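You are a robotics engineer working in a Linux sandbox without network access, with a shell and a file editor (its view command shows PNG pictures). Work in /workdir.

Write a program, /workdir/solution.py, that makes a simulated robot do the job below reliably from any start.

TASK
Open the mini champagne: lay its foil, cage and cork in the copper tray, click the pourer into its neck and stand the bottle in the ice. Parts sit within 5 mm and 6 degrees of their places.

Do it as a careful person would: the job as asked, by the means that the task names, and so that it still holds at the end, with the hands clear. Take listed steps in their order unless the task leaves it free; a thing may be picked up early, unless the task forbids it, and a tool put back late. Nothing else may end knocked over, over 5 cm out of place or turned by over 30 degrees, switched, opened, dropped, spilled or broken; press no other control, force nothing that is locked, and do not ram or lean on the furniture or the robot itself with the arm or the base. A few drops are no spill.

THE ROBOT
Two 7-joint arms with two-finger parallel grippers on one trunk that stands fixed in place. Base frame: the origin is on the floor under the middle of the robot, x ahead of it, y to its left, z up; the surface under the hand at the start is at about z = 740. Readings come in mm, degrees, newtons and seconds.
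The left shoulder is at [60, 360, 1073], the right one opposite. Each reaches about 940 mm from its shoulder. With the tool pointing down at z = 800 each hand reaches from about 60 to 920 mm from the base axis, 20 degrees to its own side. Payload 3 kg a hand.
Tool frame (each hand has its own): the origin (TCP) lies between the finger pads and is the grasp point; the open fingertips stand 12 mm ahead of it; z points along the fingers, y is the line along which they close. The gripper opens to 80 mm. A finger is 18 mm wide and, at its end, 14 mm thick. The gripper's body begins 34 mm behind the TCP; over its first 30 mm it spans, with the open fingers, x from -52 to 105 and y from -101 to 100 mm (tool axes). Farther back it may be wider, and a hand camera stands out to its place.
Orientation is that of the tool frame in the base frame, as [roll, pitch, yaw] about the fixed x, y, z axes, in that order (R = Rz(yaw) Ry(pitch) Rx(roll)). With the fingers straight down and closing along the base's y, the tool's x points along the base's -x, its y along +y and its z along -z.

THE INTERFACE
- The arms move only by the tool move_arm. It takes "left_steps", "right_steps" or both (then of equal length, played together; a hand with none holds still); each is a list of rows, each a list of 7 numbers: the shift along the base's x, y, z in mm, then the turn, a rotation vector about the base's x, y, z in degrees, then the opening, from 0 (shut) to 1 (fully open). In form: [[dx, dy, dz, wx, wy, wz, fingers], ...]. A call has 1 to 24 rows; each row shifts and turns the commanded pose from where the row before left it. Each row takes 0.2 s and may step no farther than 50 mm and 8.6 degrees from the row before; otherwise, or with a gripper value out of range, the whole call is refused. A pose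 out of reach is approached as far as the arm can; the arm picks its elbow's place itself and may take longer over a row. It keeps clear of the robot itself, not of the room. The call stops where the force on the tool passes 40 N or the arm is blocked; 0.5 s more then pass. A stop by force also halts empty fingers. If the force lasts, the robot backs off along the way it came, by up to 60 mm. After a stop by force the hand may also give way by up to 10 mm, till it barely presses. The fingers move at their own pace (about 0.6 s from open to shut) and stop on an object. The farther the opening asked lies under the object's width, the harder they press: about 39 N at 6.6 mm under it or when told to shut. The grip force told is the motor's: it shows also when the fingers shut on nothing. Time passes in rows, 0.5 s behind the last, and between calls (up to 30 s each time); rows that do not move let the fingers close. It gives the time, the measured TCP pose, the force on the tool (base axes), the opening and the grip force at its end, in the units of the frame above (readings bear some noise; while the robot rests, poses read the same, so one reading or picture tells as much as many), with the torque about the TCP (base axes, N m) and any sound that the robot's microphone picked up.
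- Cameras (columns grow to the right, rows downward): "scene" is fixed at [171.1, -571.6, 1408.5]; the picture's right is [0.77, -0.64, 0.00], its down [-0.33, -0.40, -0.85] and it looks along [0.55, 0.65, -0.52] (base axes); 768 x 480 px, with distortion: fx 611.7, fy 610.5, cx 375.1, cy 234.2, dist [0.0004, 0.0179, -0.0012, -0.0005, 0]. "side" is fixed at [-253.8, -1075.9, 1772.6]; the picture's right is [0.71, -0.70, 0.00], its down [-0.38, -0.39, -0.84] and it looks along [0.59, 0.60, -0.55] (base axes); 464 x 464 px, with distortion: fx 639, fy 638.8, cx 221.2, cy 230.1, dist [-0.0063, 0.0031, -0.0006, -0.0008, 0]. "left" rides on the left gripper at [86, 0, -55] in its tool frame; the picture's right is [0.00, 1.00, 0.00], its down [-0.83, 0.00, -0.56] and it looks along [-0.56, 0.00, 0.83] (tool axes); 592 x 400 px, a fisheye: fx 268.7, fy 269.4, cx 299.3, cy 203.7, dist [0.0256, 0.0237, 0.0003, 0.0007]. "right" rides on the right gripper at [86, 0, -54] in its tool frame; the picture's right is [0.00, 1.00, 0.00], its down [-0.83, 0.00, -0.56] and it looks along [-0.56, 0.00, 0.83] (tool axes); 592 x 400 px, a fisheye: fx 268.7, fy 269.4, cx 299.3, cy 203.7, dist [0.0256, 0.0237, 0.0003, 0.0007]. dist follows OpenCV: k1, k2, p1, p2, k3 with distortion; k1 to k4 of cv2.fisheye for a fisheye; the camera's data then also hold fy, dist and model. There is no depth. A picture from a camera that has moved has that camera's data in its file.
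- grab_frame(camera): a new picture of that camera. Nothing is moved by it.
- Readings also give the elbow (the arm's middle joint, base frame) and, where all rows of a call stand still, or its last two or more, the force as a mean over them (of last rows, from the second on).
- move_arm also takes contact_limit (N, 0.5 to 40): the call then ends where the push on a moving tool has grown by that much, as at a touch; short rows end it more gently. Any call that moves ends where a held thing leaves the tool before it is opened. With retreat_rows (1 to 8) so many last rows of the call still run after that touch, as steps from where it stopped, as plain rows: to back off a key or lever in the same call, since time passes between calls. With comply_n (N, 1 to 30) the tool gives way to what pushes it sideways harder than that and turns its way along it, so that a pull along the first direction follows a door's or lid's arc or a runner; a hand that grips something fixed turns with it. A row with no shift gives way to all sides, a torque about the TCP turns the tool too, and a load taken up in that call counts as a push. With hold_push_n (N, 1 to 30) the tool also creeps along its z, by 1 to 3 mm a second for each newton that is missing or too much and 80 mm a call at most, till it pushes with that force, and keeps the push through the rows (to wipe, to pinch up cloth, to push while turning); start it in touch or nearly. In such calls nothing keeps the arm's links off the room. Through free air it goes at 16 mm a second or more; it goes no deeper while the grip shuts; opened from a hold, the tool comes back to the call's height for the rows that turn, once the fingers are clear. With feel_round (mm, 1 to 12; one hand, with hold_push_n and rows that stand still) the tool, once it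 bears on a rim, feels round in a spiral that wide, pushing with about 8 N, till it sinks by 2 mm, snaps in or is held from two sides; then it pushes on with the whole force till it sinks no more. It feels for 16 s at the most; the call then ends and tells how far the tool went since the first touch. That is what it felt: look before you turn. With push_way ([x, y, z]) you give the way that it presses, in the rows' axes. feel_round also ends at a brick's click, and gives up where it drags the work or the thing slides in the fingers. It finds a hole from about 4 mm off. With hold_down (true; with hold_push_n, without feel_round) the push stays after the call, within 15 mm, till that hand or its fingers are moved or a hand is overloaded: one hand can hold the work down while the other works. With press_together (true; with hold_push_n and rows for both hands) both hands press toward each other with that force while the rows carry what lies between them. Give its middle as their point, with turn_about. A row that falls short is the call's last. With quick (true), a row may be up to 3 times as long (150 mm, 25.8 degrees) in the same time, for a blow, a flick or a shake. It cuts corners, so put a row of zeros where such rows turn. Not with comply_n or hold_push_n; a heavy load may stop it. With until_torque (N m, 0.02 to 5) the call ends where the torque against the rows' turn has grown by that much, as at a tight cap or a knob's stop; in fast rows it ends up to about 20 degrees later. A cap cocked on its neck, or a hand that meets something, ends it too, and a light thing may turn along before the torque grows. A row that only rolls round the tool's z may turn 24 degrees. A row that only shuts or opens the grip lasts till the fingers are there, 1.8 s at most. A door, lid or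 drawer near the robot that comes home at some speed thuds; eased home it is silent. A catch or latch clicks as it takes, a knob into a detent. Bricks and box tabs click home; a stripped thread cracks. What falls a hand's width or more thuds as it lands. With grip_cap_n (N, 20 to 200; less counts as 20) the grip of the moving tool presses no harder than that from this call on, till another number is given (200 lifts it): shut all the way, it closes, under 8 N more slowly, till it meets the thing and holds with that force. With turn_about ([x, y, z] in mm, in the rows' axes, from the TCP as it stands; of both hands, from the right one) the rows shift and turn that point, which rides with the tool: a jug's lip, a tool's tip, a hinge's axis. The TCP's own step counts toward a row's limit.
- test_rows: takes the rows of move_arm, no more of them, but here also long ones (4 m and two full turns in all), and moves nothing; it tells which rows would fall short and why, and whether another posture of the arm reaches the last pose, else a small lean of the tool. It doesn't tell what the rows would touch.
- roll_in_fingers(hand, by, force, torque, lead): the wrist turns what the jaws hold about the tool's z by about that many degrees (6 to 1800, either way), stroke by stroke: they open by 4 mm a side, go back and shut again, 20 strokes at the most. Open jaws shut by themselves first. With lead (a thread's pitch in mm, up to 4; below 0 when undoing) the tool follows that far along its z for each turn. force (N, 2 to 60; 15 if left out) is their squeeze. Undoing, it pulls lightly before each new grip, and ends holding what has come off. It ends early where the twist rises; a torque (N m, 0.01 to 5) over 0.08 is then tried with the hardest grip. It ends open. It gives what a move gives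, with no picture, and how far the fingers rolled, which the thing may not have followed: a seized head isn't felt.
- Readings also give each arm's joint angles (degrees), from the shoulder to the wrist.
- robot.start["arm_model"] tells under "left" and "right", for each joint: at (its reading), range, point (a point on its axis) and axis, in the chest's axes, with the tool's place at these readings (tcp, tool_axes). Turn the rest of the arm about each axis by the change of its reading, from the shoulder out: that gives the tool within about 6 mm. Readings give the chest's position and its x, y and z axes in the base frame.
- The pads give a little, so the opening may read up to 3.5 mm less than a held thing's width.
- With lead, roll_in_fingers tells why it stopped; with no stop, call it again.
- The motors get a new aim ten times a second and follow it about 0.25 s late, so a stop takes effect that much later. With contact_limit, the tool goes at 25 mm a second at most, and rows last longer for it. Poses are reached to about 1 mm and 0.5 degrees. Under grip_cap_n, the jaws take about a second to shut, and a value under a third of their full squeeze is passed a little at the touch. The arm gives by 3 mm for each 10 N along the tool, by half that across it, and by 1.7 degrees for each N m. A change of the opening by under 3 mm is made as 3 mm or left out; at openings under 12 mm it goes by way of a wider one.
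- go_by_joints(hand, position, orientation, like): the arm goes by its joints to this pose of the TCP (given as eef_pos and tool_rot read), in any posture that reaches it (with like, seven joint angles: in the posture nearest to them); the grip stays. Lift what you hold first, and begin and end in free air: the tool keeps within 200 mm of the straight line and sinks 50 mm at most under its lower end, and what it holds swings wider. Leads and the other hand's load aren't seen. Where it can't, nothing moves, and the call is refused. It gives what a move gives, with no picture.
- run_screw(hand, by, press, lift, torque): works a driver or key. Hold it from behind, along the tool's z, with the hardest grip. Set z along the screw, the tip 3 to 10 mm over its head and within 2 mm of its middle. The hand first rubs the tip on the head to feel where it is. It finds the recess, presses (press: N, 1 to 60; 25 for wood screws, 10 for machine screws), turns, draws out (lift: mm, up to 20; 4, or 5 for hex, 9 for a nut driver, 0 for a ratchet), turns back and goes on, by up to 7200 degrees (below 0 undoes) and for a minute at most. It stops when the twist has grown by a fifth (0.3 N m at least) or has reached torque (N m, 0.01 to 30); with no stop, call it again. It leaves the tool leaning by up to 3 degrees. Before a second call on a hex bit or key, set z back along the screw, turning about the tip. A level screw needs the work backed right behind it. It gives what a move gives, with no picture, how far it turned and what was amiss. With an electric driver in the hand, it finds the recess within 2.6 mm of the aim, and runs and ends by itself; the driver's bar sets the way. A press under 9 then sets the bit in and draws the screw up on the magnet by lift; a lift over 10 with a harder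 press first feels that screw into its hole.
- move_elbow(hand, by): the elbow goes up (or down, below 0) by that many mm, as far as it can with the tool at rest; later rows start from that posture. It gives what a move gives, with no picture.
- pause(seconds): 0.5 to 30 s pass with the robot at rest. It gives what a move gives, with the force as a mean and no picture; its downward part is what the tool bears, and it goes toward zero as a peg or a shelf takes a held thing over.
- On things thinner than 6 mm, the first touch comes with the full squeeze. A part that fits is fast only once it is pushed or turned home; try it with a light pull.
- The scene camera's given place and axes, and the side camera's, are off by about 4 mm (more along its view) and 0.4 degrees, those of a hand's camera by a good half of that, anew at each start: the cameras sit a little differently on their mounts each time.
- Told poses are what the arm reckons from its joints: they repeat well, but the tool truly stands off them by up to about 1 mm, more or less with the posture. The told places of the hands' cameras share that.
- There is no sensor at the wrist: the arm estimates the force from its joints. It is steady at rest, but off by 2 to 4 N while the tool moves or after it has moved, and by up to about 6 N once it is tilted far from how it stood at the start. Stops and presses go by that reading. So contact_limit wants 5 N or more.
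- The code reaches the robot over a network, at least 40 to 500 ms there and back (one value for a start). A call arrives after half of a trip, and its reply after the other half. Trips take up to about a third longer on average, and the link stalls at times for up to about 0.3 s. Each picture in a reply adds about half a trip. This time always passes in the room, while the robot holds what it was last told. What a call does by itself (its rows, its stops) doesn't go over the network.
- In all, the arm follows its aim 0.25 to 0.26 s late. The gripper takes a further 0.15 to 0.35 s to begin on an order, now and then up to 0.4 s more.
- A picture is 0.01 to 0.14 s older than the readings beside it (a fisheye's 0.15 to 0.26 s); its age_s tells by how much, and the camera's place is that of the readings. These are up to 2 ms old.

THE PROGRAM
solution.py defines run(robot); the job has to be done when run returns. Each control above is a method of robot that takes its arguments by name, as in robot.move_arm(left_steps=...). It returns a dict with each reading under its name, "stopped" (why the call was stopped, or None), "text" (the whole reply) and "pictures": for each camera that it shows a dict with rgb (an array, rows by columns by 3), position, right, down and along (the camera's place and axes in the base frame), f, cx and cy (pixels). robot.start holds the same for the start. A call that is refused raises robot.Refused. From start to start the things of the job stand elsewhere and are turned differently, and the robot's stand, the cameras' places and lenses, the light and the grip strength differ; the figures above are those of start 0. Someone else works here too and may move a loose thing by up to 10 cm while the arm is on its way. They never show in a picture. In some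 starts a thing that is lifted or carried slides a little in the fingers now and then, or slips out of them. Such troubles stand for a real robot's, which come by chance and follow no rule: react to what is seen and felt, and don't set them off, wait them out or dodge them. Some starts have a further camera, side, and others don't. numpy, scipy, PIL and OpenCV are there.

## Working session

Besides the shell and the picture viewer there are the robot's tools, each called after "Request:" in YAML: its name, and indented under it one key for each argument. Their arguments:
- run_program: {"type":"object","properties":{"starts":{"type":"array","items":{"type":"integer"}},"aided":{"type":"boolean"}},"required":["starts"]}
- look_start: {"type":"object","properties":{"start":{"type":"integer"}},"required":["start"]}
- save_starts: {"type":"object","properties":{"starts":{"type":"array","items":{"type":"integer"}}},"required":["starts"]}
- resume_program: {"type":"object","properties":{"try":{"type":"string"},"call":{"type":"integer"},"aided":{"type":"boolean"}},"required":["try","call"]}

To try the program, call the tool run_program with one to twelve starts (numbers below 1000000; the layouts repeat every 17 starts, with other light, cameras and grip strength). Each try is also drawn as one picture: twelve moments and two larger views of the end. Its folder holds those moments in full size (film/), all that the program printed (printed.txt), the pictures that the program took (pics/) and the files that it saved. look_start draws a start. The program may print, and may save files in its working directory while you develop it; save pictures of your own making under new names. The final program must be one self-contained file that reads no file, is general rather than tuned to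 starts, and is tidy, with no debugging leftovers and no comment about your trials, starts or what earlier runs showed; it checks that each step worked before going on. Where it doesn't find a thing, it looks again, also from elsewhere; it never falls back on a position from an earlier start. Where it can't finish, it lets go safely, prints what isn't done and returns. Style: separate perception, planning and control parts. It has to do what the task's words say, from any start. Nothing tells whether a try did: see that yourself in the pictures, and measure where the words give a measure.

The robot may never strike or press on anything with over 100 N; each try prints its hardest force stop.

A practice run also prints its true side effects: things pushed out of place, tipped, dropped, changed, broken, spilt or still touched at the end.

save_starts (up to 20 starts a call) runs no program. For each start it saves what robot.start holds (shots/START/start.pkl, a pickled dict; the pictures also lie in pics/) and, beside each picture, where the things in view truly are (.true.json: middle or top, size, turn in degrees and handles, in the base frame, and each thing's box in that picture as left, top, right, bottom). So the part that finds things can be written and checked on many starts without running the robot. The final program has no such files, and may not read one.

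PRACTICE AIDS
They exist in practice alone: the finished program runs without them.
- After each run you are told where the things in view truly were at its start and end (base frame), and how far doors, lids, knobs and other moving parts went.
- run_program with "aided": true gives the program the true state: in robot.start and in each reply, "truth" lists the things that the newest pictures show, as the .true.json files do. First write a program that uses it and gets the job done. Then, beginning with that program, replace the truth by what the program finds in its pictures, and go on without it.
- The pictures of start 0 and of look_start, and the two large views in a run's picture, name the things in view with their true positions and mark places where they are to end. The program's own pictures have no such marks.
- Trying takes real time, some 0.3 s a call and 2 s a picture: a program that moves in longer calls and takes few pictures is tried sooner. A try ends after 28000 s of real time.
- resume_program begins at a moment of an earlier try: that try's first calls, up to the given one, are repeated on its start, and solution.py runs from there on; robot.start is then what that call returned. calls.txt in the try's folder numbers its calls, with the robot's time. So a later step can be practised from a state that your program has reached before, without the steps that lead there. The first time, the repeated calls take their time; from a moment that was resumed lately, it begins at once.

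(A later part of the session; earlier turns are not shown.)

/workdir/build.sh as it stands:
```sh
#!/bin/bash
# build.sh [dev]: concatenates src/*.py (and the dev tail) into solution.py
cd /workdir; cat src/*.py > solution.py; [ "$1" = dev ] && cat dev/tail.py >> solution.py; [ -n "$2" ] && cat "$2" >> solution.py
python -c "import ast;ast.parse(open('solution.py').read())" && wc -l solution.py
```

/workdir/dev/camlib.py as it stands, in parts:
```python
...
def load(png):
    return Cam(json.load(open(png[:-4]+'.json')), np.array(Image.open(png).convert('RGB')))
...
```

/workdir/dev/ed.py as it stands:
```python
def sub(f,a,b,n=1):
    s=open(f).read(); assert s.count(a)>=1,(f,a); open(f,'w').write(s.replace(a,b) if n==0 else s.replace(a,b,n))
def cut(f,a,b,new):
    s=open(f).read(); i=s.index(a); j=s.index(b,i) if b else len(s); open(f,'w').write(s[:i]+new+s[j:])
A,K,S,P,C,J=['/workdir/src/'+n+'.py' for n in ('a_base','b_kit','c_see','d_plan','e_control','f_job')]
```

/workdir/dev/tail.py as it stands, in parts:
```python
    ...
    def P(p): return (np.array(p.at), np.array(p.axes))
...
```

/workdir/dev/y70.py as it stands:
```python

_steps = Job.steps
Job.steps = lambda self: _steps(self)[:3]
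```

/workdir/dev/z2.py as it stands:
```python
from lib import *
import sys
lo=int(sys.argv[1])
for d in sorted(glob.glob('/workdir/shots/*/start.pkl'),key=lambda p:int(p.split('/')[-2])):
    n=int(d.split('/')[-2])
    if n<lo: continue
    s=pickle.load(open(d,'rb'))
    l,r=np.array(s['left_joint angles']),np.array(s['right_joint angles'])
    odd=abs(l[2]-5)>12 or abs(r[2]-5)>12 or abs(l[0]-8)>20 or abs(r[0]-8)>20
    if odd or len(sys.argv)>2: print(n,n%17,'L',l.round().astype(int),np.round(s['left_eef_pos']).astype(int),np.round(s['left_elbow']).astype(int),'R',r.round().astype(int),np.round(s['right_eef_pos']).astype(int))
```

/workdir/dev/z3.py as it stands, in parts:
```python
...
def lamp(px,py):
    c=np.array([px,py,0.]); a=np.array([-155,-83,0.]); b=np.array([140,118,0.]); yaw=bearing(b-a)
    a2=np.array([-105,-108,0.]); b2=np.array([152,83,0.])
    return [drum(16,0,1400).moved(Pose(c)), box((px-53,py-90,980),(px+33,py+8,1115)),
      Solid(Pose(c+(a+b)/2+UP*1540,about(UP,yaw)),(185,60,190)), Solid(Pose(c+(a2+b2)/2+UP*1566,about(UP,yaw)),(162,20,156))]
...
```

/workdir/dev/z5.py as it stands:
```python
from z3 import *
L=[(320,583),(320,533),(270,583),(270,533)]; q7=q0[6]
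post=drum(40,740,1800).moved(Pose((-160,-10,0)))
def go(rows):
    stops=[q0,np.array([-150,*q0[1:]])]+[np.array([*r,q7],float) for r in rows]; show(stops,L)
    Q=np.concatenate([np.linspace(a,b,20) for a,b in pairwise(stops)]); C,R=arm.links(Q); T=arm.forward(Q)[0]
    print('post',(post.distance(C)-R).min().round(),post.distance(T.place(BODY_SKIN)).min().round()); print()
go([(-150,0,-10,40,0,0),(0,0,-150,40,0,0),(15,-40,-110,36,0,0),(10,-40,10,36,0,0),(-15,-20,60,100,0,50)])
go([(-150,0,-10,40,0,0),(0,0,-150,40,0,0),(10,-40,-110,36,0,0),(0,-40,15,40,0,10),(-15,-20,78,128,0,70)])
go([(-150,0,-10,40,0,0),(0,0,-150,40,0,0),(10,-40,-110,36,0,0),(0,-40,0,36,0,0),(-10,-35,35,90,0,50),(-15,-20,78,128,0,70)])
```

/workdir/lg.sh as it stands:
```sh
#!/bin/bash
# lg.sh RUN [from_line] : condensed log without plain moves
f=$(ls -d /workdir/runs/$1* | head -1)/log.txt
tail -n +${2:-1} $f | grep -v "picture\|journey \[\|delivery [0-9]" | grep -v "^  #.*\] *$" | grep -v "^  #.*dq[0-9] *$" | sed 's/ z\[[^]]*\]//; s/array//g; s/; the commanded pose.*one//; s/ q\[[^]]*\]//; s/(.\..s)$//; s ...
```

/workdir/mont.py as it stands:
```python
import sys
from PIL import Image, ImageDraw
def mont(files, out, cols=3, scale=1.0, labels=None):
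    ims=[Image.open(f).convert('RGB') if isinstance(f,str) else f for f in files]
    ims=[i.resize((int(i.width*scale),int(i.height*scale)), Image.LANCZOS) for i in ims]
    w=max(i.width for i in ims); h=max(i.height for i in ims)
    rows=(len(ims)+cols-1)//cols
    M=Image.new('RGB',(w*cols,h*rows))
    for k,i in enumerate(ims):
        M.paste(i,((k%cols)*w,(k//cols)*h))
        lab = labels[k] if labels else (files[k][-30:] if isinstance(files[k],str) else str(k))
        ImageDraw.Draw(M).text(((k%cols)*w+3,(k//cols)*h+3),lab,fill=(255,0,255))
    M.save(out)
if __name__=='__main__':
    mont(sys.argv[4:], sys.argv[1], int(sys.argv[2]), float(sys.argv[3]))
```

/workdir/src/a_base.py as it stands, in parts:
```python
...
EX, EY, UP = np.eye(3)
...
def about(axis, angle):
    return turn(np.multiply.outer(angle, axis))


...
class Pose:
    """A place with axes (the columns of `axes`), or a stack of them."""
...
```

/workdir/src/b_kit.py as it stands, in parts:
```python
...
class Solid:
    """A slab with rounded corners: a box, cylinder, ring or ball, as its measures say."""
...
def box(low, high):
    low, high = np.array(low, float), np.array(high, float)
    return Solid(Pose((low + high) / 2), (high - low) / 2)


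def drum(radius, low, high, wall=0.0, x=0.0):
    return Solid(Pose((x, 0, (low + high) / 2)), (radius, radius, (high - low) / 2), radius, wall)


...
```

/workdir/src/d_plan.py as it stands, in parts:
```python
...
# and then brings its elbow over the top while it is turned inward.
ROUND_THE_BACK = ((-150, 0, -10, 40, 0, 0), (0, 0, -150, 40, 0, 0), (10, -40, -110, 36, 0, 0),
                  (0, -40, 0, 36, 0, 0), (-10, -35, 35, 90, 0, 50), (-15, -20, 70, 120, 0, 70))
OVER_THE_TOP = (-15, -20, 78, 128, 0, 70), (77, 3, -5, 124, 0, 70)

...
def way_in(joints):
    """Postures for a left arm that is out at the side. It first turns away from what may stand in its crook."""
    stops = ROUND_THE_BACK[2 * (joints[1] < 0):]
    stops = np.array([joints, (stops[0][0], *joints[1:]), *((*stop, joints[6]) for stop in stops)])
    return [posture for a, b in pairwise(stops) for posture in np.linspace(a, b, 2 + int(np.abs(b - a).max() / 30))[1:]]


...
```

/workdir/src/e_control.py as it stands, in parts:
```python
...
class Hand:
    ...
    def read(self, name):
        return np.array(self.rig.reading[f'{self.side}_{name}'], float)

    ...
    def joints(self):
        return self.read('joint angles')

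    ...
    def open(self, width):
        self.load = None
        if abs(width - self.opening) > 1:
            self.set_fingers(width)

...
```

Request:
run_program:
  starts: [234]
  aided: true

```text
start 234: the program ran to its end; ended at 197 s after 93 calls; force stops 3, the hardest at 50 N; side effects: none; picture: runs/091_start234/film.png
truly, at the start (base frame, mm): chiller tray middle [821.0, -152.0, 788.0], turned 88.0 degrees; mini champagne bottle middle [774.0, 129.0, 835.0], turned -166.0 degrees; gold foil middle [774.0, 129.0, 932.0], turned -166.0 degrees; copper pourer middle [685.0, -90.0, 777.0], turned -90.0 degrees
truly, at the end (base frame, mm): chiller tray middle [800.0, -189.0, 788.0], turned 91.0 degrees; mini champagne bottle middle [774.0, 129.0, 835.0], turned -166.0 degrees; gold foil middle [774.0, 129.0, 932.0], turned -166.0 degrees; copper pourer middle [685.0, -90.0, 777.0], turned -90.0 degrees
Trying again, since the left arm was stopped: stopped (left hand): the force on the tool passed its limit at 50 N (the readings are from after the stop); the commanded pose is now the measured one.
Trying again, since the left arm was stopped: stopped (left hand): the arm was blocked (forearm on something outside); the commanded pose is now the measured one.
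Trying again, since the left arm was stopped: stopped (left hand): the arm was blocked (forearm on something outside); the commanded pose is now the measured one.
Trying again, since the left arm was stopped: stopped (left hand): the arm was blocked (forearm on something outside); the commanded pose is now the measured one.
Trying again, since the left arm was stopped: stopped (left hand): the arm was blocked (forearm on something outside); the commanded pose is now the measured one.
Trying again, since the left arm was stopped: stopped (left hand): the arm was blocked (forearm on something outside); the commanded pose is now the measured one.
Trying again, since the left arm was stopped: stopped (left hand): the arm was blocked; the commanded pose is now the measured one.
Trying again, since the left arm was stopped: stopped (left hand): the arm was blocked; the commanded pose is now the measured one.
Trying again, since the left arm was stopped: stopped (left hand): the arm was blocked; the commanded pose is now the measured one.
Trying again, since the left arm has no clear way.
Stopped, since the bottle does not get to its place. Not done: take hold of the bottle.
calls 92 pictures 13 cpu 83s time 197s
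rss 301
SCORE foil 278.8/z932/t0 bottle 374.0/z835/t0 yaws 103 pourer z777
```

```bash
cd /workdir && grep " l J\| l [0-9]\|journey\|REFUSED" runs/091_start234/log.txt | sed 's/; the commanded pose.*one//; s/stopped (left hand): //; s/ w80.0\/0//; s/  */ /g' | cut -c1-175 | head -60
```

```text
 journey [6] (0.0s)
 journey [15] (0.0s)
 journey [15] (0.0s)
 journey [10] (0.0s)
 journey [1, 'J', 1] (0.1s)
 journey [22] (0.0s)
 journey [0, 'J', 'J', 'J', 4] (1.2s)
 journey ['J', 'J', 0, 'J', 'J', 'J', 4] (1.2s)
 journey ['J', 'J', 'J', 'J', 'J', 'J', 'J', 'J', 'J', 'J', 'J', 'J', 'J', 'J', 'J', 'J', 'J', 'J', 'J', 'J', 'J', 'J', 'J', 'J', 0, 'J', 'J', 'J', 4] (1.2s)
 #63 128s l J [ 488.8 852.3 1079.2] h8 t-0 l-0 F[-1.1 -3.5 -2.2] q[-105 46 78 90 -45 82 -15] dq19 the force on the tool passed its limit at 50 N (the readings are from after t
 #64 130s l J [ 556. 785.1 1080.3] h-0 t0 l0 F[-1.5 1.8 -2. ] q[-97 44 77 90 -43 81 -16] dq3 
 #65 132s l 3 [ 564.2 783.4 1090. ] h1 t-0 l-0 F[-1.1 0.6 -2. ] q[-94 44 76 88 -42 82 -15] stopped in row 3 (left hand): the arm was blocked (forearm on something outside)
 journey [0, 'J', 'J', 4] (1.1s)
 journey ['J', 'J', 0, 'J', 'J', 4] (1.1s)
 journey ['J', 'J', 'J', 'J', 'J', 'J', 'J', 'J', 'J', 'J', 'J', 'J', 'J', 'J', 'J', 'J', 'J', 'J', 'J', 'J', 'J', 'J', 'J', 0, 'J', 'J', 4] (1.1s)
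 #66 134s l J [ 535.4 815.4 1087.8] h4 t-0 l-0 F[-1.1 1.3 -0.9] q[-98 43 75 88 -42 82 -16] dq25 the arm was blocked (forearm on something outside)
 #67 135s l J [ 556.6 792.6 1086.8] h2 t-1 l-0 F[-2.7 1.2 0.2] q[-94 42 74 88 -40 82 -17] dq3 the arm was blocked
 #68 136s l 3 [ 557.3 793.1 1087. ] h2 t-1 l-0 F[-3.5 1.5 0.5] q[-94 42 73 87 -40 82 -17] stopped in row 2 (left hand): the arm was blocked
 journey [0, 'J', 6] (0.6s)
 journey ['J', 'J', 0, 'J', 6] (0.6s)
 journey ['J', 'J', 'J', 'J', 'J', 'J', 'J', 'J', 'J', 'J', 'J', 'J', 'J', 'J', 'J', 'J', 'J', 'J', 'J', 'J', 'J', 'J', 'J', 0, 'J', 6] (0.6s)
 #69 138s l J [ 552.8 797.3 1086.9] h2 t-1 l-0 F[-1.5 1.1 -1.1] q[-94 42 73 87 -40 82 -17] dq28 the arm was blocked (forearm on something outside)
 #70 139s l J [ 554.8 796.6 1085.8] h2 t-1 l-0 F[-3.6 1.5 -2.4] q[-94 41 72 87 -39 81 -17] dq1 the arm was blocked
 #71 140s l 3 [ 556.1 797.8 1086.7] h2 t-1 l-0 F[-2.2 1.1 -2.9] q[-93 41 72 86 -39 82 -17] stopped in row 2 (left hand): the arm was blocked (forearm on something outside)
 journey [0, 'J', 4] (0.1s)
 journey ['J', 'J', 0, 'J', 4] (0.1s)
 journey ['J', 'J', 'J', 'J', 'J', 'J', 'J', 'J', 'J', 'J', 'J', 'J', 'J', 'J', 'J', 'J', 'J', 'J', 'J', 'J', 'J', 'J', 'J', 0, 'J', 4] (0.1s)
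 #72 141s l J [ 550.8 804. 1086.4] h3 t-1 l-0 F[-1.3 -0.9 -3.2] q[-94 41 72 86 -39 82 -17] dq28 the arm was blocked (forearm on something outside)
 #73 142s l J [ 554.1 800.5 1085. ] h3 t-1 l-1 F[-2.1 1.8 -2.8] q[-93 41 71 86 -38 82 -18] dq1 the arm was blocked (forearm on something outside)
 #74 144s l 3 [ 555.7 802.4 1086. ] h3 t-1 l-1 F[-3.3 1.1 -2.7] q[-92 41 70 85 -39 82 -18] stopped in row 2 (left hand): the arm was blocked
 journey [0, 'J', 'J', 4] (1.1s)
 journey ['J', 'J', 0, 'J', 'J', 4] (1.1s)
 journey ['J', 'J', 'J', 'J', 'J', 'J', 'J', 'J', 'J', 'J', 'J', 'J', 'J', 'J', 'J', 'J', 'J', 'J', 'J', 'J', 'J', 'J', 'J', 0, 'J', 'J', 4] (1.1s)
 #75 146s l J [ 549.8 808.6 1085.6] h3 t-1 l-1 F[-2.7 0.2 -2. ] q[-93 41 70 85 -38 82 -18] dq28 the arm was blocked (forearm on something outside)
 #76 148s l J [ 551.9 806.5 1084.1] h3 t-1 l-1 F[-2. 0.6 -3.7] q[-93 43 72 85 -41 83 -17] dq2 the arm was blocked (upper arm on something outside)
 #77 150s l 3 [ 565. 815.2 1093.7] h4 t-2 l-1 F[-3. 2.2 -5.9] q[-88 45 70 78 -41 87 -17] stopped in row 3 (left hand): the arm was blocked (forearm on something outside)
 journey [0, 'J', 4] (0.1s)
 journey ['J', 'J', 0, 'J', 4] (0.1s)
 journey ['J', 'J', 'J', 'J', 'J', 'J', 'J', 'J', 'J', 'J', 'J', 'J', 'J', 'J', 'J', 'J', 'J', 'J', 'J', 'J', 'J', 'J', 'J', 'J', 0, 'J', 4] (0.1s)
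 #78 152s l J [ 495.5 881.4 1093.4] h12 t-2 l-1 F[ 0.1 0.7 -1.2] q[-95 43 67 78 -39 86 -18] dq14 the arm was blocked (forearm on something outside)
 #79 154s l J [ 559.9 820.7 1091.2] h4 t-3 l-1 F[-2.9 0.2 -2.4] q[-88 46 70 78 -42 88 -17] dq1 the arm was blocked
 #80 156s l 3 [ 565.9 821.5 1096.8] h4 t-3 l-1 F[-0.8 0.7 -2.2] q[-87 46 70 75 -42 89 -17] stopped in row 2 (left hand): the force on the tool passed its limit at 40 N (the re
 journey [0, 'J', 6] (0.6s)
 journey ['J', 'J', 0, 'J', 6] (0.6s)
 journey ['J', 'J', 'J', 'J', 'J', 'J', 'J', 'J', 'J', 'J', 'J', 'J', 'J', 'J', 'J', 'J', 'J', 'J', 'J', 'J', 'J', 'J', 'J', 'J', 0, 'J', 6] (0.6s)
 #81 158s l J [ 462.9 914.1 1094.2] h16 t-3 l-1 F[-0.9 -0.1 -0.9] q[-97 44 66 76 -40 88 -18] dq11 the arm was blocked
 #82 161s l J [ 560.5 828.2 1091.3] h5 t-3 l-1 F[-2.5 -0.6 -1.1] q[-87 45 68 76 -42 88 -18] dq1 the arm was blocked (upper arm on something outside)
 #83 162s l 3 [ 571.9 834.1 1099.4] h5 t-3 l-1 F[-2.1 1.7 -2.3] q[-82 47 66 69 -42 91 -18] stopped in row 3 (left hand): the arm was blocked (forearm on something outside)
 journey [25] (0.4s)
 journey ['J', 'J', 25] (0.4s)
 journey ['J', 'J', 'J', 'J', 'J', 'J', 'J', 'J', 'J', 'J', 'J', 'J', 'J', 'J', 'J', 'J', 'J', 'J', 'J', 'J', 'J', 'J', 'J', 'J', 'J', 25] (0.4s)
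 #84 164s l J [ 562.7 842.3 1100. ] h6 t-4 l-0 F[-0.9 0.8 -1.7] q[-83 46 66 70 -42 91 -18] dq22 the arm was blocked
 #85 166s l J [ 566.1 838.7 1098.7] h5 t-3 l-1 F[-2.6 0.1 -1.7] q[-82 46 65 70 -41 91 -19] dq1 the arm was blocked
 #86 166s l 3 [ 565.5 840. 1099.1] h6 t-4 l-1 F[-2.1 -0.5 -2.2] q[-82 46 65 69 -41 91 -19] stopped in row 2 (left hand): the arm was blocked
 journey [42] (11.1s)
 journey ['J', 'J', 42] (11.1s)
 journey ['J', 'J', 'J', 'J', 'J', 'J', 'J', 'J', 'J', 'J', 'J', 'J', 'J', 'J', 'J', 'J', 'J', 'J', 'J', 'J', 'J', 'J', 'J', 'J', 'J', 42] (11.1s)
 #87 180s l J [ 407.5 964.1 1095.7] h22 t-4 l-1 F[-1.8 0.6 -3.4] q[-97 45 62 69 -39 91 -20] dq8 the arm was blocked
 #88 182s l J [ 550.8 854.9 1096.3] h7 t-4 l-1 F[-2.7 0.6 -2.5] q[-84 47 65 70 -42 91 -18] dq2 the arm was blocked (upper arm on something outside)
 #89 183s l 3 [ 550.3 856.3 1103.9] h7 t-4 l-1 F[-2.4 0.7 -2.5] q[-84 46 65 68 -42 92 -19] stopped in row 2 (left hand): the force on the tool passed its limit at 40 N (the re
```

View /workdir/runs/091_start234/film.png

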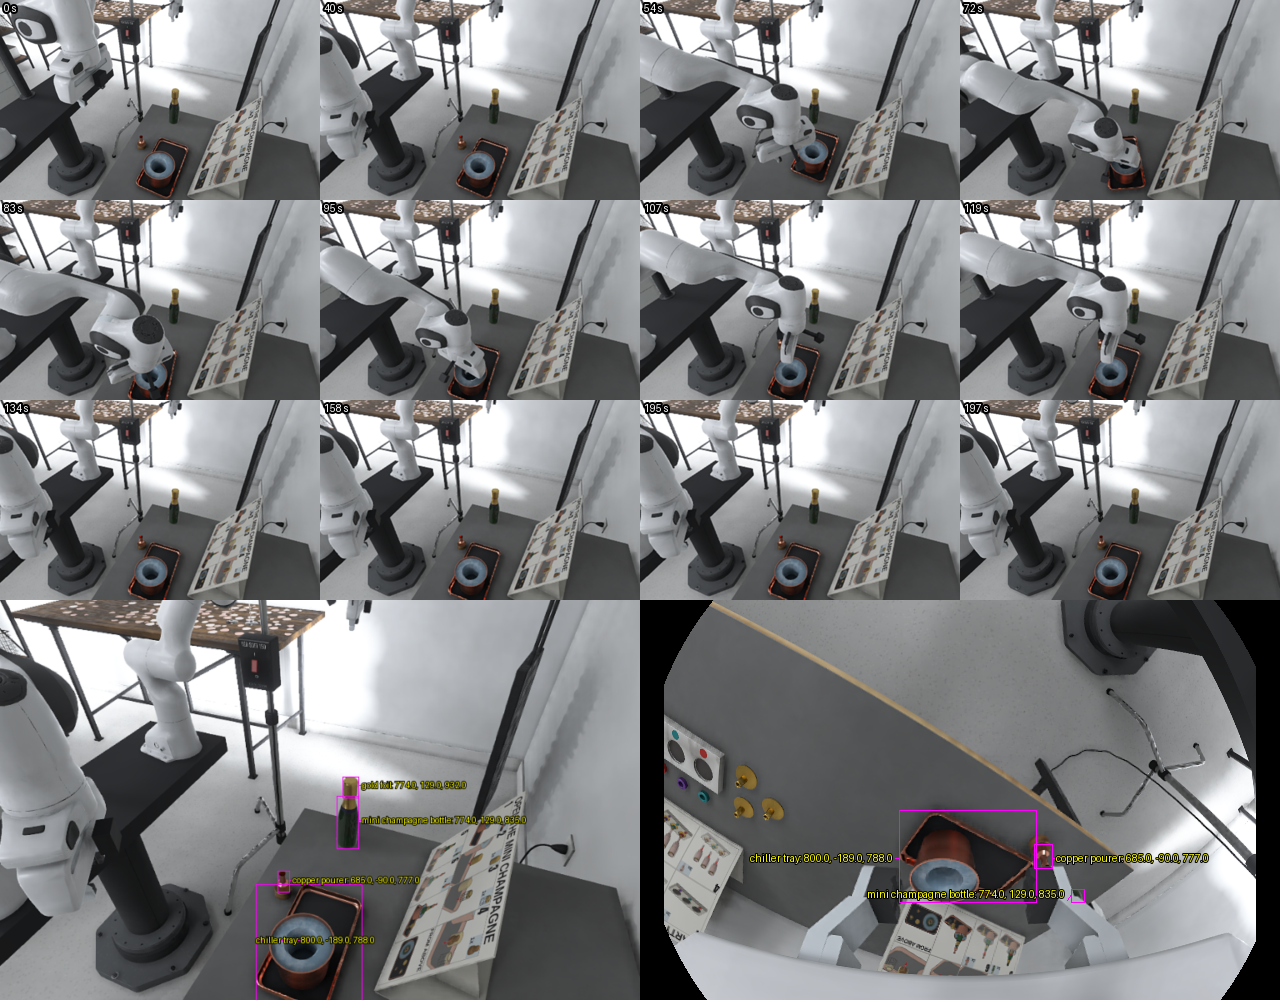

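```bash
cd /workdir/dev && cat > z6.py <<'E'
from lib import *
c=[]
for f in glob.glob('/workdir/shots/*/pics/000_s*.json')+glob.glob('/workdir/runs/0[5-9]*/pics/000_s*.json'):
    if 'true' in f: continue
    d=json.load(open(f)); e=np.array(d['position']); P=np.array([(300,600,1500),(100,600,1400),(450,850,1400),(200,750,1400)])-e
    z=P@d['along']; u=P@d['right']/z*d['f']+d['cx']; v=P@d['down']/z*d['f']+d['cy']
    n=((z>0)&(u>0)&(u<2*d['cx'])&(v>0)&(v<2*d['cy'])).sum()
    if n>=2: c.append((-n,f,e.round()))
c.sort(key=lambda t:t[:2])
for t in c[:14]: print(t)
W=Image.new('RGB',(1400,940),'white')
for i,t in enumerate(c[:6]):
    im=Image.open(t[1][:-5]+'.png').convert('RGB'); im.thumbnail((464,464)); W.paste(im,((i%3)*467,(i//3)*470))
W.save('/workdir/view/lamp.png')
E
python z6.py
```

```text
(np.int64(-4), '/workdir/shots/27/pics/000_scene.json', array([ 183., 1513., 2222.]))
(np.int64(-4), '/workdir/shots/37/pics/000_side.json', array([  168., -1753.,  2029.]))
(np.int64(-4), '/workdir/shots/8/pics/000_side.json', array([   14., -1705.,  2122.]))
(np.int64(-3), '/workdir/runs/064_start179/pics/000_side.json', array([ 312., 1600., 2267.]))
(np.int64(-3), '/workdir/runs/085_start219/pics/000_scene.json', array([  -21., -1232.,  1797.]))
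(np.int64(-3), '/workdir/runs/087_start234/pics/000_side.json', array([ -262., -1453.,  2113.]))
(np.int64(-3), '/workdir/runs/088_start234/pics/000_side.json', array([ -262., -1453.,  2113.]))
(np.int64(-3), '/workdir/runs/091_start234/pics/000_side.json', array([ -262., -1453.,  2113.]))
(np.int64(-3), '/workdir/shots/6/pics/000_side.json', array([  398., -1724.,  2251.]))
(np.int64(-2), '/workdir/runs/050_start116/pics/000_scene.json', array([  -40., -1050.,  1947.]))
(np.int64(-2), '/workdir/runs/050_start128/pics/000_scene.json', array([ 684., 1341., 1858.]))
(np.int64(-2), '/workdir/runs/055_start116/pics/000_scene.json', array([  -40., -1050.,  1947.]))
(np.int64(-2), '/workdir/runs/055_start134/pics/000_side.json', array([ -310., -1364.,  2298.]))
(np.int64(-2), '/workdir/runs/062_start164/pics/000_scene.json', array([   8., -829., 2086.]))
```

View /workdir/view/lamp.png

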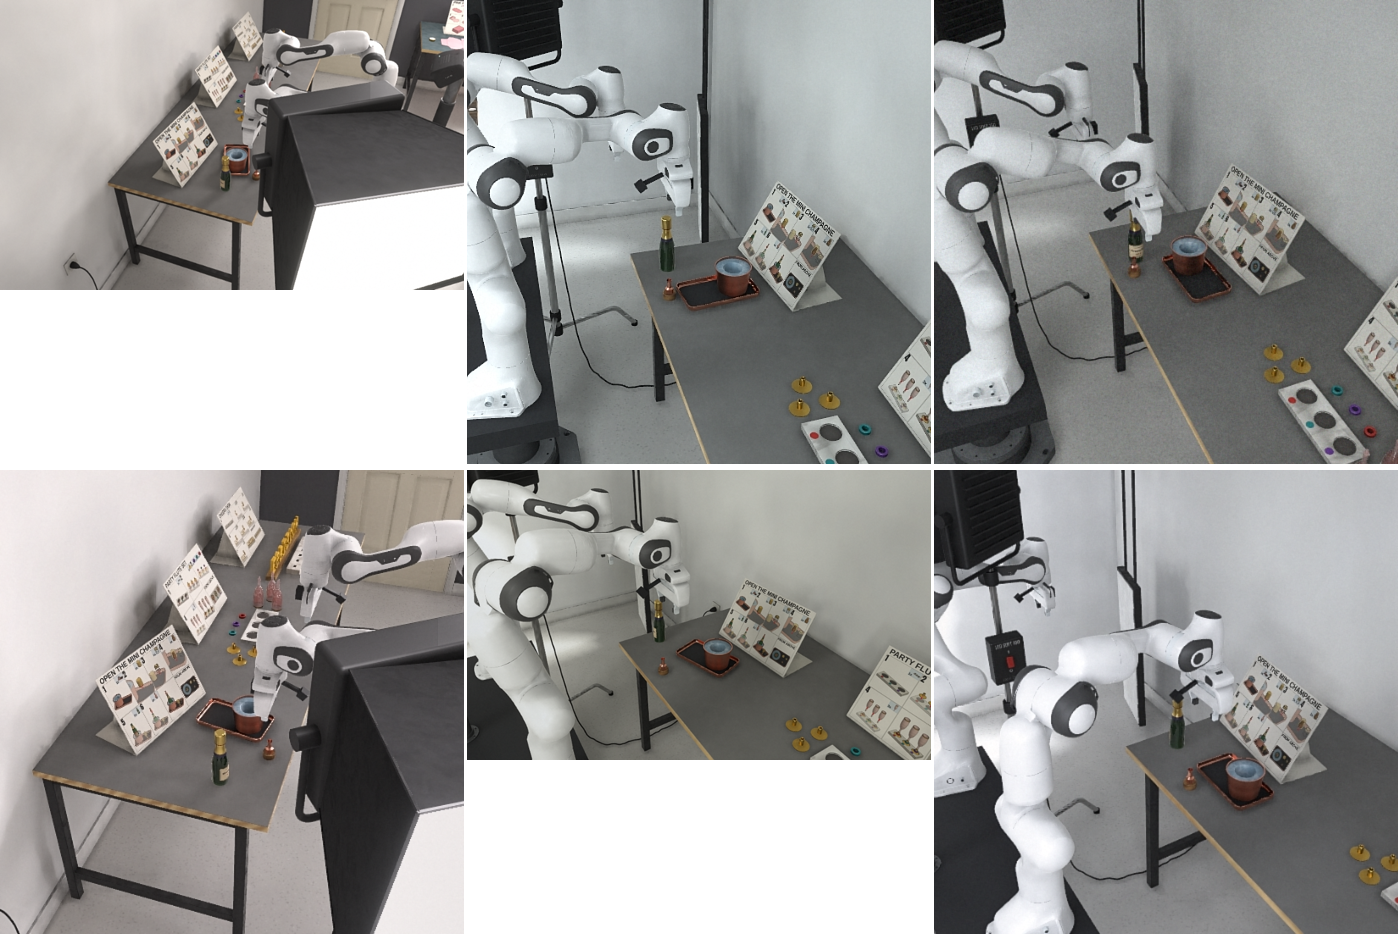

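```bash
cd /workdir/dev && cat > z7.py <<'E'
from lib import *
def ray(f,u,v):
    d=json.load(open(f)); return np.array(d['position']),np.array(d['along'])+np.array(d['right'])*(u-d['cx'])/d['f']+np.array(d['down'])*(v-d['cy'])/d['f']
def at(f,u,v,z): e,r=ray(f,u,v); return e+r*(z-e[2])/r[2]
f='/workdir/runs/088_start234/pics/000_scene.json'
print('confetti legs',at(f,302,215,0),at(f,362,160,0),'top',at(f,390,17,740),'wall foot',at(f,480,170,0),at(f,625,195,0))
for f,c,pts in (('/workdir/shots/27/pics/000_scene.json',(417,367),[(521,339),(488,184),(720,184),(506,478)]),('/workdir/runs/064_start179/pics/000_side.json',(268,358),[(415,342),(352,197)])):
    corner=at(f,*c,740); pole=corner+(-290,363,-740); print('corner',corner)
    for p in pts:
        for z in (1700,1750,1800,1850):
            q=at(f,*p,z)-pole; print(p,z,'along %.0f normal %.0f'%(q@[.83,.56,0],q@[-.56,.83,0]),end=' | ')
        print()
E
python z7.py
```

```text
confetti legs [-156.72 1140.49    0.  ] [ -86.3  1804.22    0.  ] top [ -95.57 2299.56  740.  ] wall foot [ 640.47 1963.9     0.  ] [1471.09 2001.19    0.  ]
corner [518.95 273.16 740.  ]
(521, 339) 1700 along 186 normal 313 | (521, 339) 1750 along 212 normal 355 | (521, 339) 1800 along 237 normal 397 | (521, 339) 1850 along 263 normal 439 | 
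(488, 184) 1700 along 110 normal 18 | (488, 184) 1750 along 143 normal 89 | (488, 184) 1800 along 176 normal 159 | (488, 184) 1850 along 209 normal 230 | 
(720, 184) 1700 along -217 normal 96 | (720, 184) 1750 along -153 normal 159 | (720, 184) 1800 along -89 normal 222 | (720, 184) 1850 along -25 normal 285 | 
(506, 478) 1700 along 266 normal 465 | (506, 478) 1750 along 284 normal 492 | (506, 478) 1800 along 302 normal 520 | (506, 478) 1850 along 320 normal 548 | 
corner [562.89 320.29 740.  ]
(415, 342) 1700 along 184 normal 319 | (415, 342) 1750 along 216 normal 356 | (415, 342) 1800 along 248 normal 393 | (415, 342) 1850 along 280 normal 430 | 
(352, 197) 1700 along 126 normal 30 | (352, 197) 1750 along 163 normal 93 | (352, 197) 1800 along 200 normal 155 | (352, 197) 1850 along 237 normal 218 | 
```

```bash
cd /workdir/dev && python - <<'E'
s=open('z3.py').read()
s=s.replace("return [drum(16","n=np.array([-.56,.83,0])\n    return [Solid(Pose(c+n*200+UP*1560,about(UP,yaw)),(215,160,215)), box((px-1500,py+500,0),(px-430,py+2000,780)), drum(16")
open('z3.py','w').write(s)
E
sed -i '/^go(/d; s/stops=\[q0,np.array(\[-150,\*q0\[1:\]\])\]/stops=[q0,np.array([q0[0],70,*q0[2:]]),np.array([-155,70,*q0[2:]])]/' z5.py && cat >> z5.py <<'E'
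go([(-155,55,0,55,0,0),(-155,0,-10,40,0,0),(-10,0,-150,40,0,0),(0,-45,-110,36,0,0),(0,-45,0,36,0,0),(-10,-35,35,90,0,50),(-15,-20,70,120,0,70)])
go([(-155,55,0,80,0,30),(-155,0,-10,50,0,0),(-10,0,-150,50,0,0),(-5,-45,-110,36,0,0),(0,-45,0,36,0,0),(-10,-35,35,90,0,50),(-15,-20,70,120,0,70)])
E
python z5.py | tail -n +2
```

```text
[-98  70  80  90 -47  83 -14] tcp [558. 762. 942.] elb [ 101.  670. 1168.] xmin -31 ymax 917 zmax 1080 [(-43, 76), (-43, 96), (-43, 111), (-43, 132)] strain 0.0
[-155   70   80   90  -47   83  -14] tcp [-10. 996. 942.] elb [-179.  561. 1168.] xmin -279 ymax 1115 zmax 942 [(63, 157), (63, 153), (63, 168), (63, 162)] strain 0.5
[-155   55    0   55    0    0  -14] tcp [-774.  749. 1145.] elb [-217.  490. 1187.] xmin -774 ymax 1098 zmax 1145 [(122, 83), (137, 72), (115, 83), (114, 72)] strain 0.5
[-155    0  -10   40    0    0  -14] tcp [-260.  446. 1951.] elb [ -20.  382. 1389.] xmin -774 ymax 777 zmax 1951 [(76, 213), (41, 186), (35, 174), (7, 148)] strain 0.8
[ -10    0 -150   40    0    0  -14] tcp [-252.  474. 1951.] elb [ -18.  388. 1389.] xmin -260 ymax 577 zmax 1951 [(67, 192), (39, 166), (26, 154), (-2, 129)] strain 0.8
[   0  -45 -110   36    0    0  -14] tcp [-643.  634. 1635.] elb [-183.  438. 1276.] xmin -643 ymax 671 zmax 1951 [(67, 192), (39, 166), (26, 154), (-2, 129)] strain 0.6
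[  0 -45   0  36   0   0 -14] tcp [-366.  360. 1912.] elb [-105.  360. 1355.] xmin -643 ymax 672 zmax 1912 [(169, 302), (141, 277), (128, 261), (100, 234)] strain 0.5
[-10 -35  35  90   0  50 -14] tcp [ 400.   32. 1629.] elb [ -56.  292. 1370.] xmin -392 ymax 478 zmax 1975 [(159, 233), (128, 191), (123, 215), (89, 174)] strain 0.5
[-15 -20  70 120   0  70 -14] tcp [ 349.  -56. 1110.] elb [   1.  264. 1379.] xmin -143 ymax 403 zmax 1629 [(151, 310), (107, 263), (119, 329), (80, 286)] strain 0.0
post 126.0 136.0

[-98  70  80  90 -47  83 -14] tcp [558. 762. 942.] elb [ 101.  670. 1168.] xmin -31 ymax 917 zmax 1080 [(-43, 76), (-43, 96), (-43, 111), (-43, 132)] strain 0.0
[-155   70   80   90  -47   83  -14] tcp [-10. 996. 942.] elb [-179.  561. 1168.] xmin -279 ymax 1115 zmax 942 [(63, 157), (63, 153), (63, 168), (63, 162)] strain 0.5
[-155   55    0   80    0   30  -14] tcp [-642.  688.  796.] elb [-217.  490. 1187.] xmin -652 ymax 1098 zmax 942 [(122, 69), (137, 29), (115, 69), (114, 29)] strain 0.5
[-155    0  -10   50    0    0  -14] tcp [-351.  470. 1899.] elb [ -20.  382. 1389.] xmin -738 ymax 753 zmax 1899 [(76, 254), (41, 226), (35, 213), (7, 186)] strain 0.5
[ -10    0 -150   50    0    0  -14] tcp [-340.  506. 1899.] elb [ -18.  388. 1389.] xmin -351 ymax 597 zmax 1899 [(67, 228), (39, 200), (26, 187), (-2, 159)] strain 0.5
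[  -5  -45 -110   36    0    0  -14] tcp [-664.  572. 1635.] elb [-189.  416. 1276.] xmin -664 ymax 635 zmax 1899 [(67, 228), (39, 200), (26, 187), (-2, 159)] strain 0.5
[  0 -45   0  36   0   0 -14] tcp [-366.  360. 1912.] elb [-105.  360. 1355.] xmin -664 ymax 633 zmax 1912 [(170, 315), (142, 288), (128, 274), (100, 246)] strain 0.5
[-10 -35  35  90   0  50 -14] tcp [ 400.   32. 1629.] elb [ -56.  292. 1370.] xmin -392 ymax 478 zmax 1975 [(159, 233), (128, 191), (123, 215), (89, 174)] strain 0.5
[-15 -20  70 120   0  70 -14] tcp [ 349.  -56. 1110.] elb [   1.  264. 1379.] xmin -143 ymax 403 zmax 1629 [(151, 310), (107, 263), (119, 329), (80, 286)] strain 0.0
post 126.0 136.0
```

```bash
cd /workdir/dev && cat > e_.py <<'E'
from ed import *
sub(P,'''ROUND_THE_BACK = ((-150, 0, -10, 40, 0, 0), (0, 0, -150, 40, 0, 0), (10, -40, -110, 36, 0, 0),
                  (0, -40, 0, 36, 0, 0), (-10, -35, 35, 90, 0, 50), (-15, -20, 70, 120, 0, 70))
''','''ROUND_THE_BACK = ((-155, 55, 0, 55, 0, 0), (-155, 0, -10, 40, 0, 0), (-10, 0, -150, 40, 0, 0), (0, -45, -110, 36, 0, 0),
                  (0, -45, 0, 36, 0, 0), (-10, -35, 35, 90, 0, 50), (-15, -20, 70, 120, 0, 70))
''')
sub(P,'''    """Postures for a left arm that is out at the side. It first turns away from what may stand in its crook."""
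    stops = ROUND_THE_BACK[2 * (joints[1] < 0):]
    stops = np.array([joints, (stops[0][0], *joints[1:]), *((*stop, joints[6]) for stop in stops)])
''','''    """Postures for a left arm that is out at the side. It first ducks, and turns away from what may be in its crook."""
    rest = [(*stop, joints[6]) for stop in ROUND_THE_BACK[3 * (joints[1] < 0):]]
    ducked = np.copysign(max(abs(joints[1]), 70), joints[1]), *joints[2:]
    stops = np.array([joints, (joints[0], *ducked), (rest[0][0], *ducked), *rest])
''')
E
python e_.py && cd .. && awk 'length>120{print FILENAME": "FNR}' src/*.py; ./build.sh dev dev/y70.py
```

```text
2624 solution.py
```

Request:
run_program:
  starts: [234,35,1741,1866]
  aided: true

```text
start 234: the program ran to its end; ended at 154 s after 69 calls; force stops 0; side effects: mini is still touched; picture: runs/092_start234/film.png
truly, at the start (base frame, mm): chiller tray middle [821.0, -152.0, 788.0], turned 88.0 degrees; mini champagne bottle middle [774.0, 129.0, 835.0], turned -166.0 degrees; gold foil middle [774.0, 129.0, 932.0], turned -166.0 degrees; copper pourer middle [685.0, -90.0, 777.0], turned -90.0 degrees
truly, at the end (base frame, mm): chiller tray middle [803.0, -190.0, 788.0], turned 87.0 degrees; mini champagne bottle middle [679.0, 61.0, 835.0], turned -177.0 degrees; gold foil middle [678.0, 61.0, 932.0], turned -177.0 degrees; copper pourer middle [685.0, -90.0, 777.0], turned -90.0 degrees; bottle leaflet middle [1069.0, -42.0, 873.0], turned -97.0 degrees
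The job is done.
calls 68 pictures 8 cpu 52s time 154s
rss 301
SCORE foil 228.6/z932/t1 bottle 329.0/z835/t1 yaws 96 pourer z777

start 35: the program ran to its end; ended at 61 s after 29 calls; force stops 0; side effects: mini is still touched; picture: runs/092_start35/film.png
truly, at the start (base frame, mm): chiller tray middle [824.0, -166.0, 788.0], turned -68.0 degrees; mini champagne bottle middle [768.0, 147.0, 835.0], turned 167.0 degrees; gold foil middle [768.0, 147.0, 932.0], turned 167.0 degrees; copper pourer middle [635.0, -90.0, 777.0], turned -90.0 degrees
truly, at the end (base frame, mm): chiller tray middle [824.0, -166.0, 788.0], turned -68.0 degrees; mini champagne bottle middle [630.0, 70.0, 835.0], turned 158.0 degrees; gold foil middle [630.0, 70.0, 932.0], turned 158.0 degrees; copper pourer middle [635.0, -90.0, 777.0], turned -90.0 degrees
The job is done.
calls 28 pictures 6 cpu 14s time 61s
rss 300
SCORE foil 354.8/z932/t0 bottle 253.6/z835/t0 yaws -134 pourer z777

start 1741: the program ran to its end; ended at 169 s after 89 calls; force stops 0; side effects: mini is still touched; picture: runs/092_start1741/film.png
truly, at the start (base frame, mm): chiller tray middle [873.0, -170.0, 788.0], turned 61.0 degrees; mini champagne bottle middle [709.0, 62.0, 835.0], turned -32.0 degrees; gold foil middle [709.0, 62.0, 932.0], turned -32.0 degrees; copper pourer middle [685.0, -140.0, 777.0], turned -90.0 degrees
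truly, at the end (base frame, mm): chiller tray middle [831.0, -178.0, 788.0], turned 81.0 degrees; mini champagne bottle middle [670.0, 39.0, 835.0], turned -41.0 degrees; gold foil middle [670.0, 39.0, 932.0], turned -41.0 degrees; copper pourer middle [685.0, -140.0, 777.0], turned -90.0 degrees
Trying again, since the bottle slid down in the fingers.
The job is done.
calls 88 pictures 13 cpu 46s time 168s
rss 273
SCORE foil 217.2/z932/t0 bottle 311.2/z835/t0 yaws -122 pourer z777

start 1866: the program ran to its end; ended at 154 s after 79 calls; force stops 0; side effects: mini is still touched; picture: runs/092_start1866/film.png
truly, at the start (base frame, mm): chiller tray middle [821.0, -152.0, 788.0], turned 88.0 degrees; mini champagne bottle middle [774.0, 129.0, 835.0], turned -166.0 degrees; gold foil middle [774.0, 129.0, 932.0], turned -166.0 degrees; copper pourer middle [685.0, -90.0, 777.0], turned -90.0 degrees
truly, at the end (base frame, mm): chiller tray middle [800.0, -189.0, 788.0], turned 90.0 degrees; mini champagne bottle middle [660.0, 19.0, 835.0], turned -173.0 degrees; gold foil middle [660.0, 19.0, 932.0], turned -173.0 degrees; copper pourer middle [685.0, -90.0, 777.0], turned -90.0 degrees; bottle leaflet middle [1069.0, -42.0, 873.0], turned -97.0 degrees
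The job is done.
calls 78 pictures 14 cpu 56s time 153s
rss 278
SCORE foil 197.6/z932/t0 bottle 297.9/z835/t0 yaws 97 pourer z777
```

```bash
cd /workdir && for s in 234 35; do grep " l J" runs/092_start$s/log.txt | sed 's/ w80.0\/0//; s/F\[[^]]*\]//; s/  */ /g' | cut -c1-120; echo; done
```

```text
 #26 65s l J [558. 760.6 940.6] h-1 t4 l-23 q[-97 67 78 90 -43 81 -16] dq4 
 #27 67s l J [303. 951.6 940.9] h28 t4 l-23 q[-126 67 78 90 -43 81 -16] dq4 
 #28 69s l J [ -8. 996.1 941.2] h56 t3 l-23 q[-154 66 77 90 -43 81 -16] dq4 
 #29 71s l J [-239.8 1034.9 852.2] h89 t12 l-18 q[-153 63 50 79 -27 54 -16] dq4 
 #30 72s l J [-557.6 949.9 903.6] h120 t32 l-2 q[-155 60 27 67 -15 28 -15] dq0 
 #31 75s l J [-773.6 749.4 1144.4] h150 t70 l13 q[-155 55 0 55 2 0 -16] dq2 
 #32 77s l J [-630.5 643.1 1632.4] h163 t105 l16 q[-154 28 -6 47 3 0 -16] dq3 
 #33 79s l J [-260.9 446. 1949.5] h176 t140 l9 q[-147 -1 -18 42 -2 0 -13] dq8 
 #34 81s l J [-258.4 452. 1951.2] h175 t141 l9 q[-146 0 -18 40 0 0 -15] dq20 
 #35 83s l J [-256.9 456.6 1951.1] h174 t141 l9 q[-145 0 -17 41 0 0 -15] dq49 
 #36 86s l J [-254.6 462.3 1951.2] h173 t140 l9 q[-144 0 -17 40 0 0 -15] dq77 
 #37 90s l J [-252.9 468.1 1951.8] h172 t140 l9 q[-144 0 -17 40 0 0 -14] dq105 
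 #38 95s l J [-253.4 474.7 1951.2] h171 t140 l9 q[-143 0 -17 39 0 0 -15] dq133 
 #39 100s l J [-484.1 552.6 1814.9] h146 t125 l-5 q[ -6 -24 -127 38 -5 0 -12] dq5 
 #40 101s l J [-643.2 635.1 1634.8] h126 t116 l-30 q[ 1 -45 -110 35 0 0 -14] dq1 
 #41 103s l J [-546.2 649.3 1732.5] h95 t135 l-37 q[ 1 -44 -85 35 4 0 -17] dq4 
 #42 104s l J [-454. 599.4 1823.4] h63 t161 l-33 q[ -1 -45 -55 36 1 0 -15] dq1 
 #43 106s l J [-389. 495.4 1888.9] h35 t-179 l-20 q[ -1 -44 -28 36 3 0 -16] dq3 
 #44 107s l J [-365.7 359.7 1911.8] h14 t-171 l-2 q[ -1 -45 0 36 4 0 -17] dq4 
 #45 109s l J [ 83.6 183.1 1939.7] h1 t132 l21 q[ -7 -40 18 63 2 25 -15] dq2 
 #46 110s l J [ 399.4 31.8 1628.5] h-26 t71 l33 q[-10 -35 35 90 0 50 -15] dq0 
 #47 112s l J [ 434.4 -55.1 1350.6] h-50 t30 l29 q[-11 -27 52 105 -2 60 -13] dq2 
 #48 114s l J [ 349.2 -55.9 1110.6] h-69 t-8 l18 q[-16 -21 70 120 1 70 -15] dq1 
 #49 115s l J [ 288.1 -40.1 1030.7] h-77 t-19 l16 q[-15 -20 78 128 0 70 -14] dq0 
 #50 118s l J [208.6 -95.2 996.2] h-86 t-16 l-4 q[ 73 3 -1 124 0 70 -14] dq4 
 #51 122s l J [646.9 80.7 981.9] h90 t-72 l-16 q[ 44 28 -37 115 100 78 30] dq1 
 #52 123s l J [682.7 205.4 911.7] h90 t-64 l-7 q[ 32 39 -38 107 91 85 35] dq4 
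 #53 125s l J [739.7 197.9 960.1] h116 t-90 l-0 q[ 27 38 -31 110 123 87 40] dq4 
```

Request:
save_starts:
  starts: [2045,2062,2079,2096,2113,2130,2147,2164,2181,2198,2041,2058,2075,2092,2109,2126,2143,2160,2177,2194]

```text
shots/2045: start.pkl, pics/000_scene.true.json, pics/000_right.true.json, pics/000_left.true.json, pics/000_side.true.json
shots/2062: start.pkl, pics/000_scene.true.json, pics/000_right.true.json, pics/000_left.true.json, pics/000_side.true.json
shots/2079: start.pkl, pics/000_scene.true.json, pics/000_right.true.json, pics/000_left.true.json, pics/000_side.true.json
shots/2096: start.pkl, pics/000_scene.true.json, pics/000_right.true.json, pics/000_left.true.json, pics/000_side.true.json
shots/2113: start.pkl, pics/000_scene.true.json, pics/000_right.true.json, pics/000_left.true.json, pics/000_side.true.json
shots/2130: start.pkl, pics/000_scene.true.json, pics/000_right.true.json, pics/000_left.true.json, pics/000_side.true.json
shots/2147: start.pkl, pics/000_scene.true.json, pics/000_right.true.json, pics/000_left.true.json, pics/000_side.true.json
shots/2164: start.pkl, pics/000_scene.true.json, pics/000_right.true.json, pics/000_left.true.json, pics/000_side.true.json
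shots/2181: start.pkl, pics/000_scene.true.json, pics/000_right.true.json, pics/000_left.true.json, pics/000_side.true.json
shots/2198: start.pkl, pics/000_scene.true.json, pics/000_right.true.json, pics/000_left.true.json, pics/000_side.true.json
shots/2041: start.pkl, pics/000_scene.true.json, pics/000_right.true.json, pics/000_left.true.json, pics/000_side.true.json
shots/2058: start.pkl, pics/000_scene.true.json, pics/000_right.true.json, pics/000_left.true.json, pics/000_side.true.json
shots/2075: start.pkl, pics/000_scene.true.json, pics/000_right.true.json, pics/000_left.true.json, pics/000_side.true.json
shots/2092: start.pkl, pics/000_scene.true.json, pics/000_right.true.json, pics/000_left.true.json, pics/000_side.true.json
shots/2109: start.pkl, pics/000_scene.true.json, pics/000_right.true.json, pics/000_left.true.json, pics/000_side.true.json
shots/2126: start.pkl, pics/000_scene.true.json, pics/000_right.true.json, pics/000_left.true.json, pics/000_side.true.json
shots/2143: start.pkl, pics/000_scene.true.json, pics/000_right.true.json, pics/000_left.true.json, pics/000_side.true.json
shots/2160: start.pkl, pics/000_scene.true.json, pics/000_right.true.json, pics/000_left.true.json, pics/000_side.true.json
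shots/2177: start.pkl, pics/000_scene.true.json, pics/000_right.true.json, pics/000_left.true.json, pics/000_side.true.json
shots/2194: start.pkl, pics/000_scene.true.json, pics/000_right.true.json, pics/000_left.true.json, pics/000_side.true.json
```

```bash
cd /workdir/dev && export OMP_NUM_THREADS=1; python z2.py 2000; echo ---; python z2.py 2000 all | awk '$2==5' | cut -c1-150; ../lg.sh 092_start35 | sed -n 1,12p; grep " l [0-9]" ../runs/092_start35/log.txt | head -4 | cut -c1-150
```

```text
2058 1 L [-12  -1  26 101   0  80  15] [ 598  215 1194] [ 134  338 1390] R [ 15 -16   8 121   2  75  23] [ 491 -163 1173]
2092 1 L [  4  37 -75  71  36  96 -62] [ 532  811 1211] [ 275  424 1311] R [  3  -6   2 115   0  71   6] [ 588 -306 1140]
---
2045 5 L [ 11 -12   7 118   1  74  18] [ 531  200 1167] [  74  347 1399] R [  8 -13   8 127   2  66  16] [ 523 -219 1110]
2062 5 L [  8 -15   6 118   2  77  13] [ 522  240 1188] [  55  353 1399] R [  3 -10  -1 120   0  70   2] [ 562 -341 1140]
2079 5 L [ 10  -5   6 106   1  79  17] [ 570  201 1195] [ 110  341 1395] R [  0  -9   4 124   1  65   3] [ 560 -331 1106]
2096 5 L [  6  -4   7 115   0  69  12] [ 584  240 1123] [ 120  344 1394] R [  5  -1   1 102   0  79   6] [ 616 -300 1192]
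2113 5 L [ 17  -9   6 120   1  69  22] [ 527  159 1130] [  88  343 1398] R [ 7  6  5 94  0 80 12] [ 643 -242 1189]
2130 5 L [  8 -15   5 115   1  80  13] [ 524  247 1208] [  56  353 1400] R [  7 -19   5 118   2  80  11] [ 505 -258 1210]
2147 5 L [ 14   3   7 103   0  74  21] [ 602  158 1149] [ 153  327 1384] R [  6   1   4 108   0  71  10] [ 618 -258 1134]
2164 5 L [ 14 -13   7 124   2  69  20] [ 512  183 1131] [  66  349 1399] R [  8 -20   5 120   2  80  13] [ 494 -247 1205]
2181 5 L [ 21  -8   5 118   1  70  26] [ 523  132 1135] [  94  339 1397] R [  5  -8   5 110   1  78   9] [ 570 -271 1188]
2198 5 L [13  7  5 90 -1 83 18] [ 634  182 1202] [ 177  326 1376] R [  9 -18   5 119   2  80  14] [ 502 -237 1203]
 find tray True [ 819.4 -166.9 740. ] y-68.2 ERR [ -4.6 -0.9 -48. ] yaw -0.2 tilt 0.0/0 
 find leaflet True [1016.6 -65.7 740. ] y-75.2 
 find stand True [632.7 -91.3 740. ] y-0.0 ERR [ -2.3 -1.3 -37. ] yaw 90.0 tilt 0.0/0 
 find bottle True [765.5 146.7 739.8] y170.0 ERR [-2.3 -0.3 -0.2] yaw 3.0 tilt 0.1/0 
 confirm bottle True [766.4 147.4 740.8] y169.0 ERR [-1.3 0.5 0.8] yaw 2.0 tilt 0.2/0 
 approach bottle cost 1.8 pick [766.2 148.4 823.8] h119 t-90 l0 anchor None 
 !! bottle MOVED by [ 0. 0. 37.] now [768. 147. 872.] yaw 167.0 tilt 0
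 carry [629.7 70.9 823. ] h110 t-90 l0 
 #25 57s l 6 {'contact_limit': 5} [629.6 70.7 824.1] h110 t-90 l-0 F[ 0.9 2.3 -2.1] w54.8/28 stopped in row 6 (left hand): touch; the commanded pose now lies on the row's
 lower 1.1 
SCORE foil 354.8/z932/t0 bottle 253.6/z835/t0 yaws -134 pourer z777
  #13 30s l 24  [682.1 351.  914.3] h92 t-69 l0 F[2.  2.1 1.8] w80.0/0 q[ 24  52 -51  98  93 110  38]  
  #14 33s l 8  [727.3 213.  823.1] h120 t-90 l0 F[2.  1.4 2.4] w80.0/0 q[ 26  55 -30 107 134  94  32]  
  #17 36s l 1  [729.4 213.2 824. ] h119 t-90 l0 F[1.9 1.8 1.8] w80.0/0 q[ 26  56 -30 106 133  94  32]  
  #18 40s l 15 {'contact_limit': 7.0} [767.8 148.7 823.5] h119 t-90 l0 F[2.7 1.9 1.5] w80.0/0 q[ 28  59 -27  96 137  87  36]  
```

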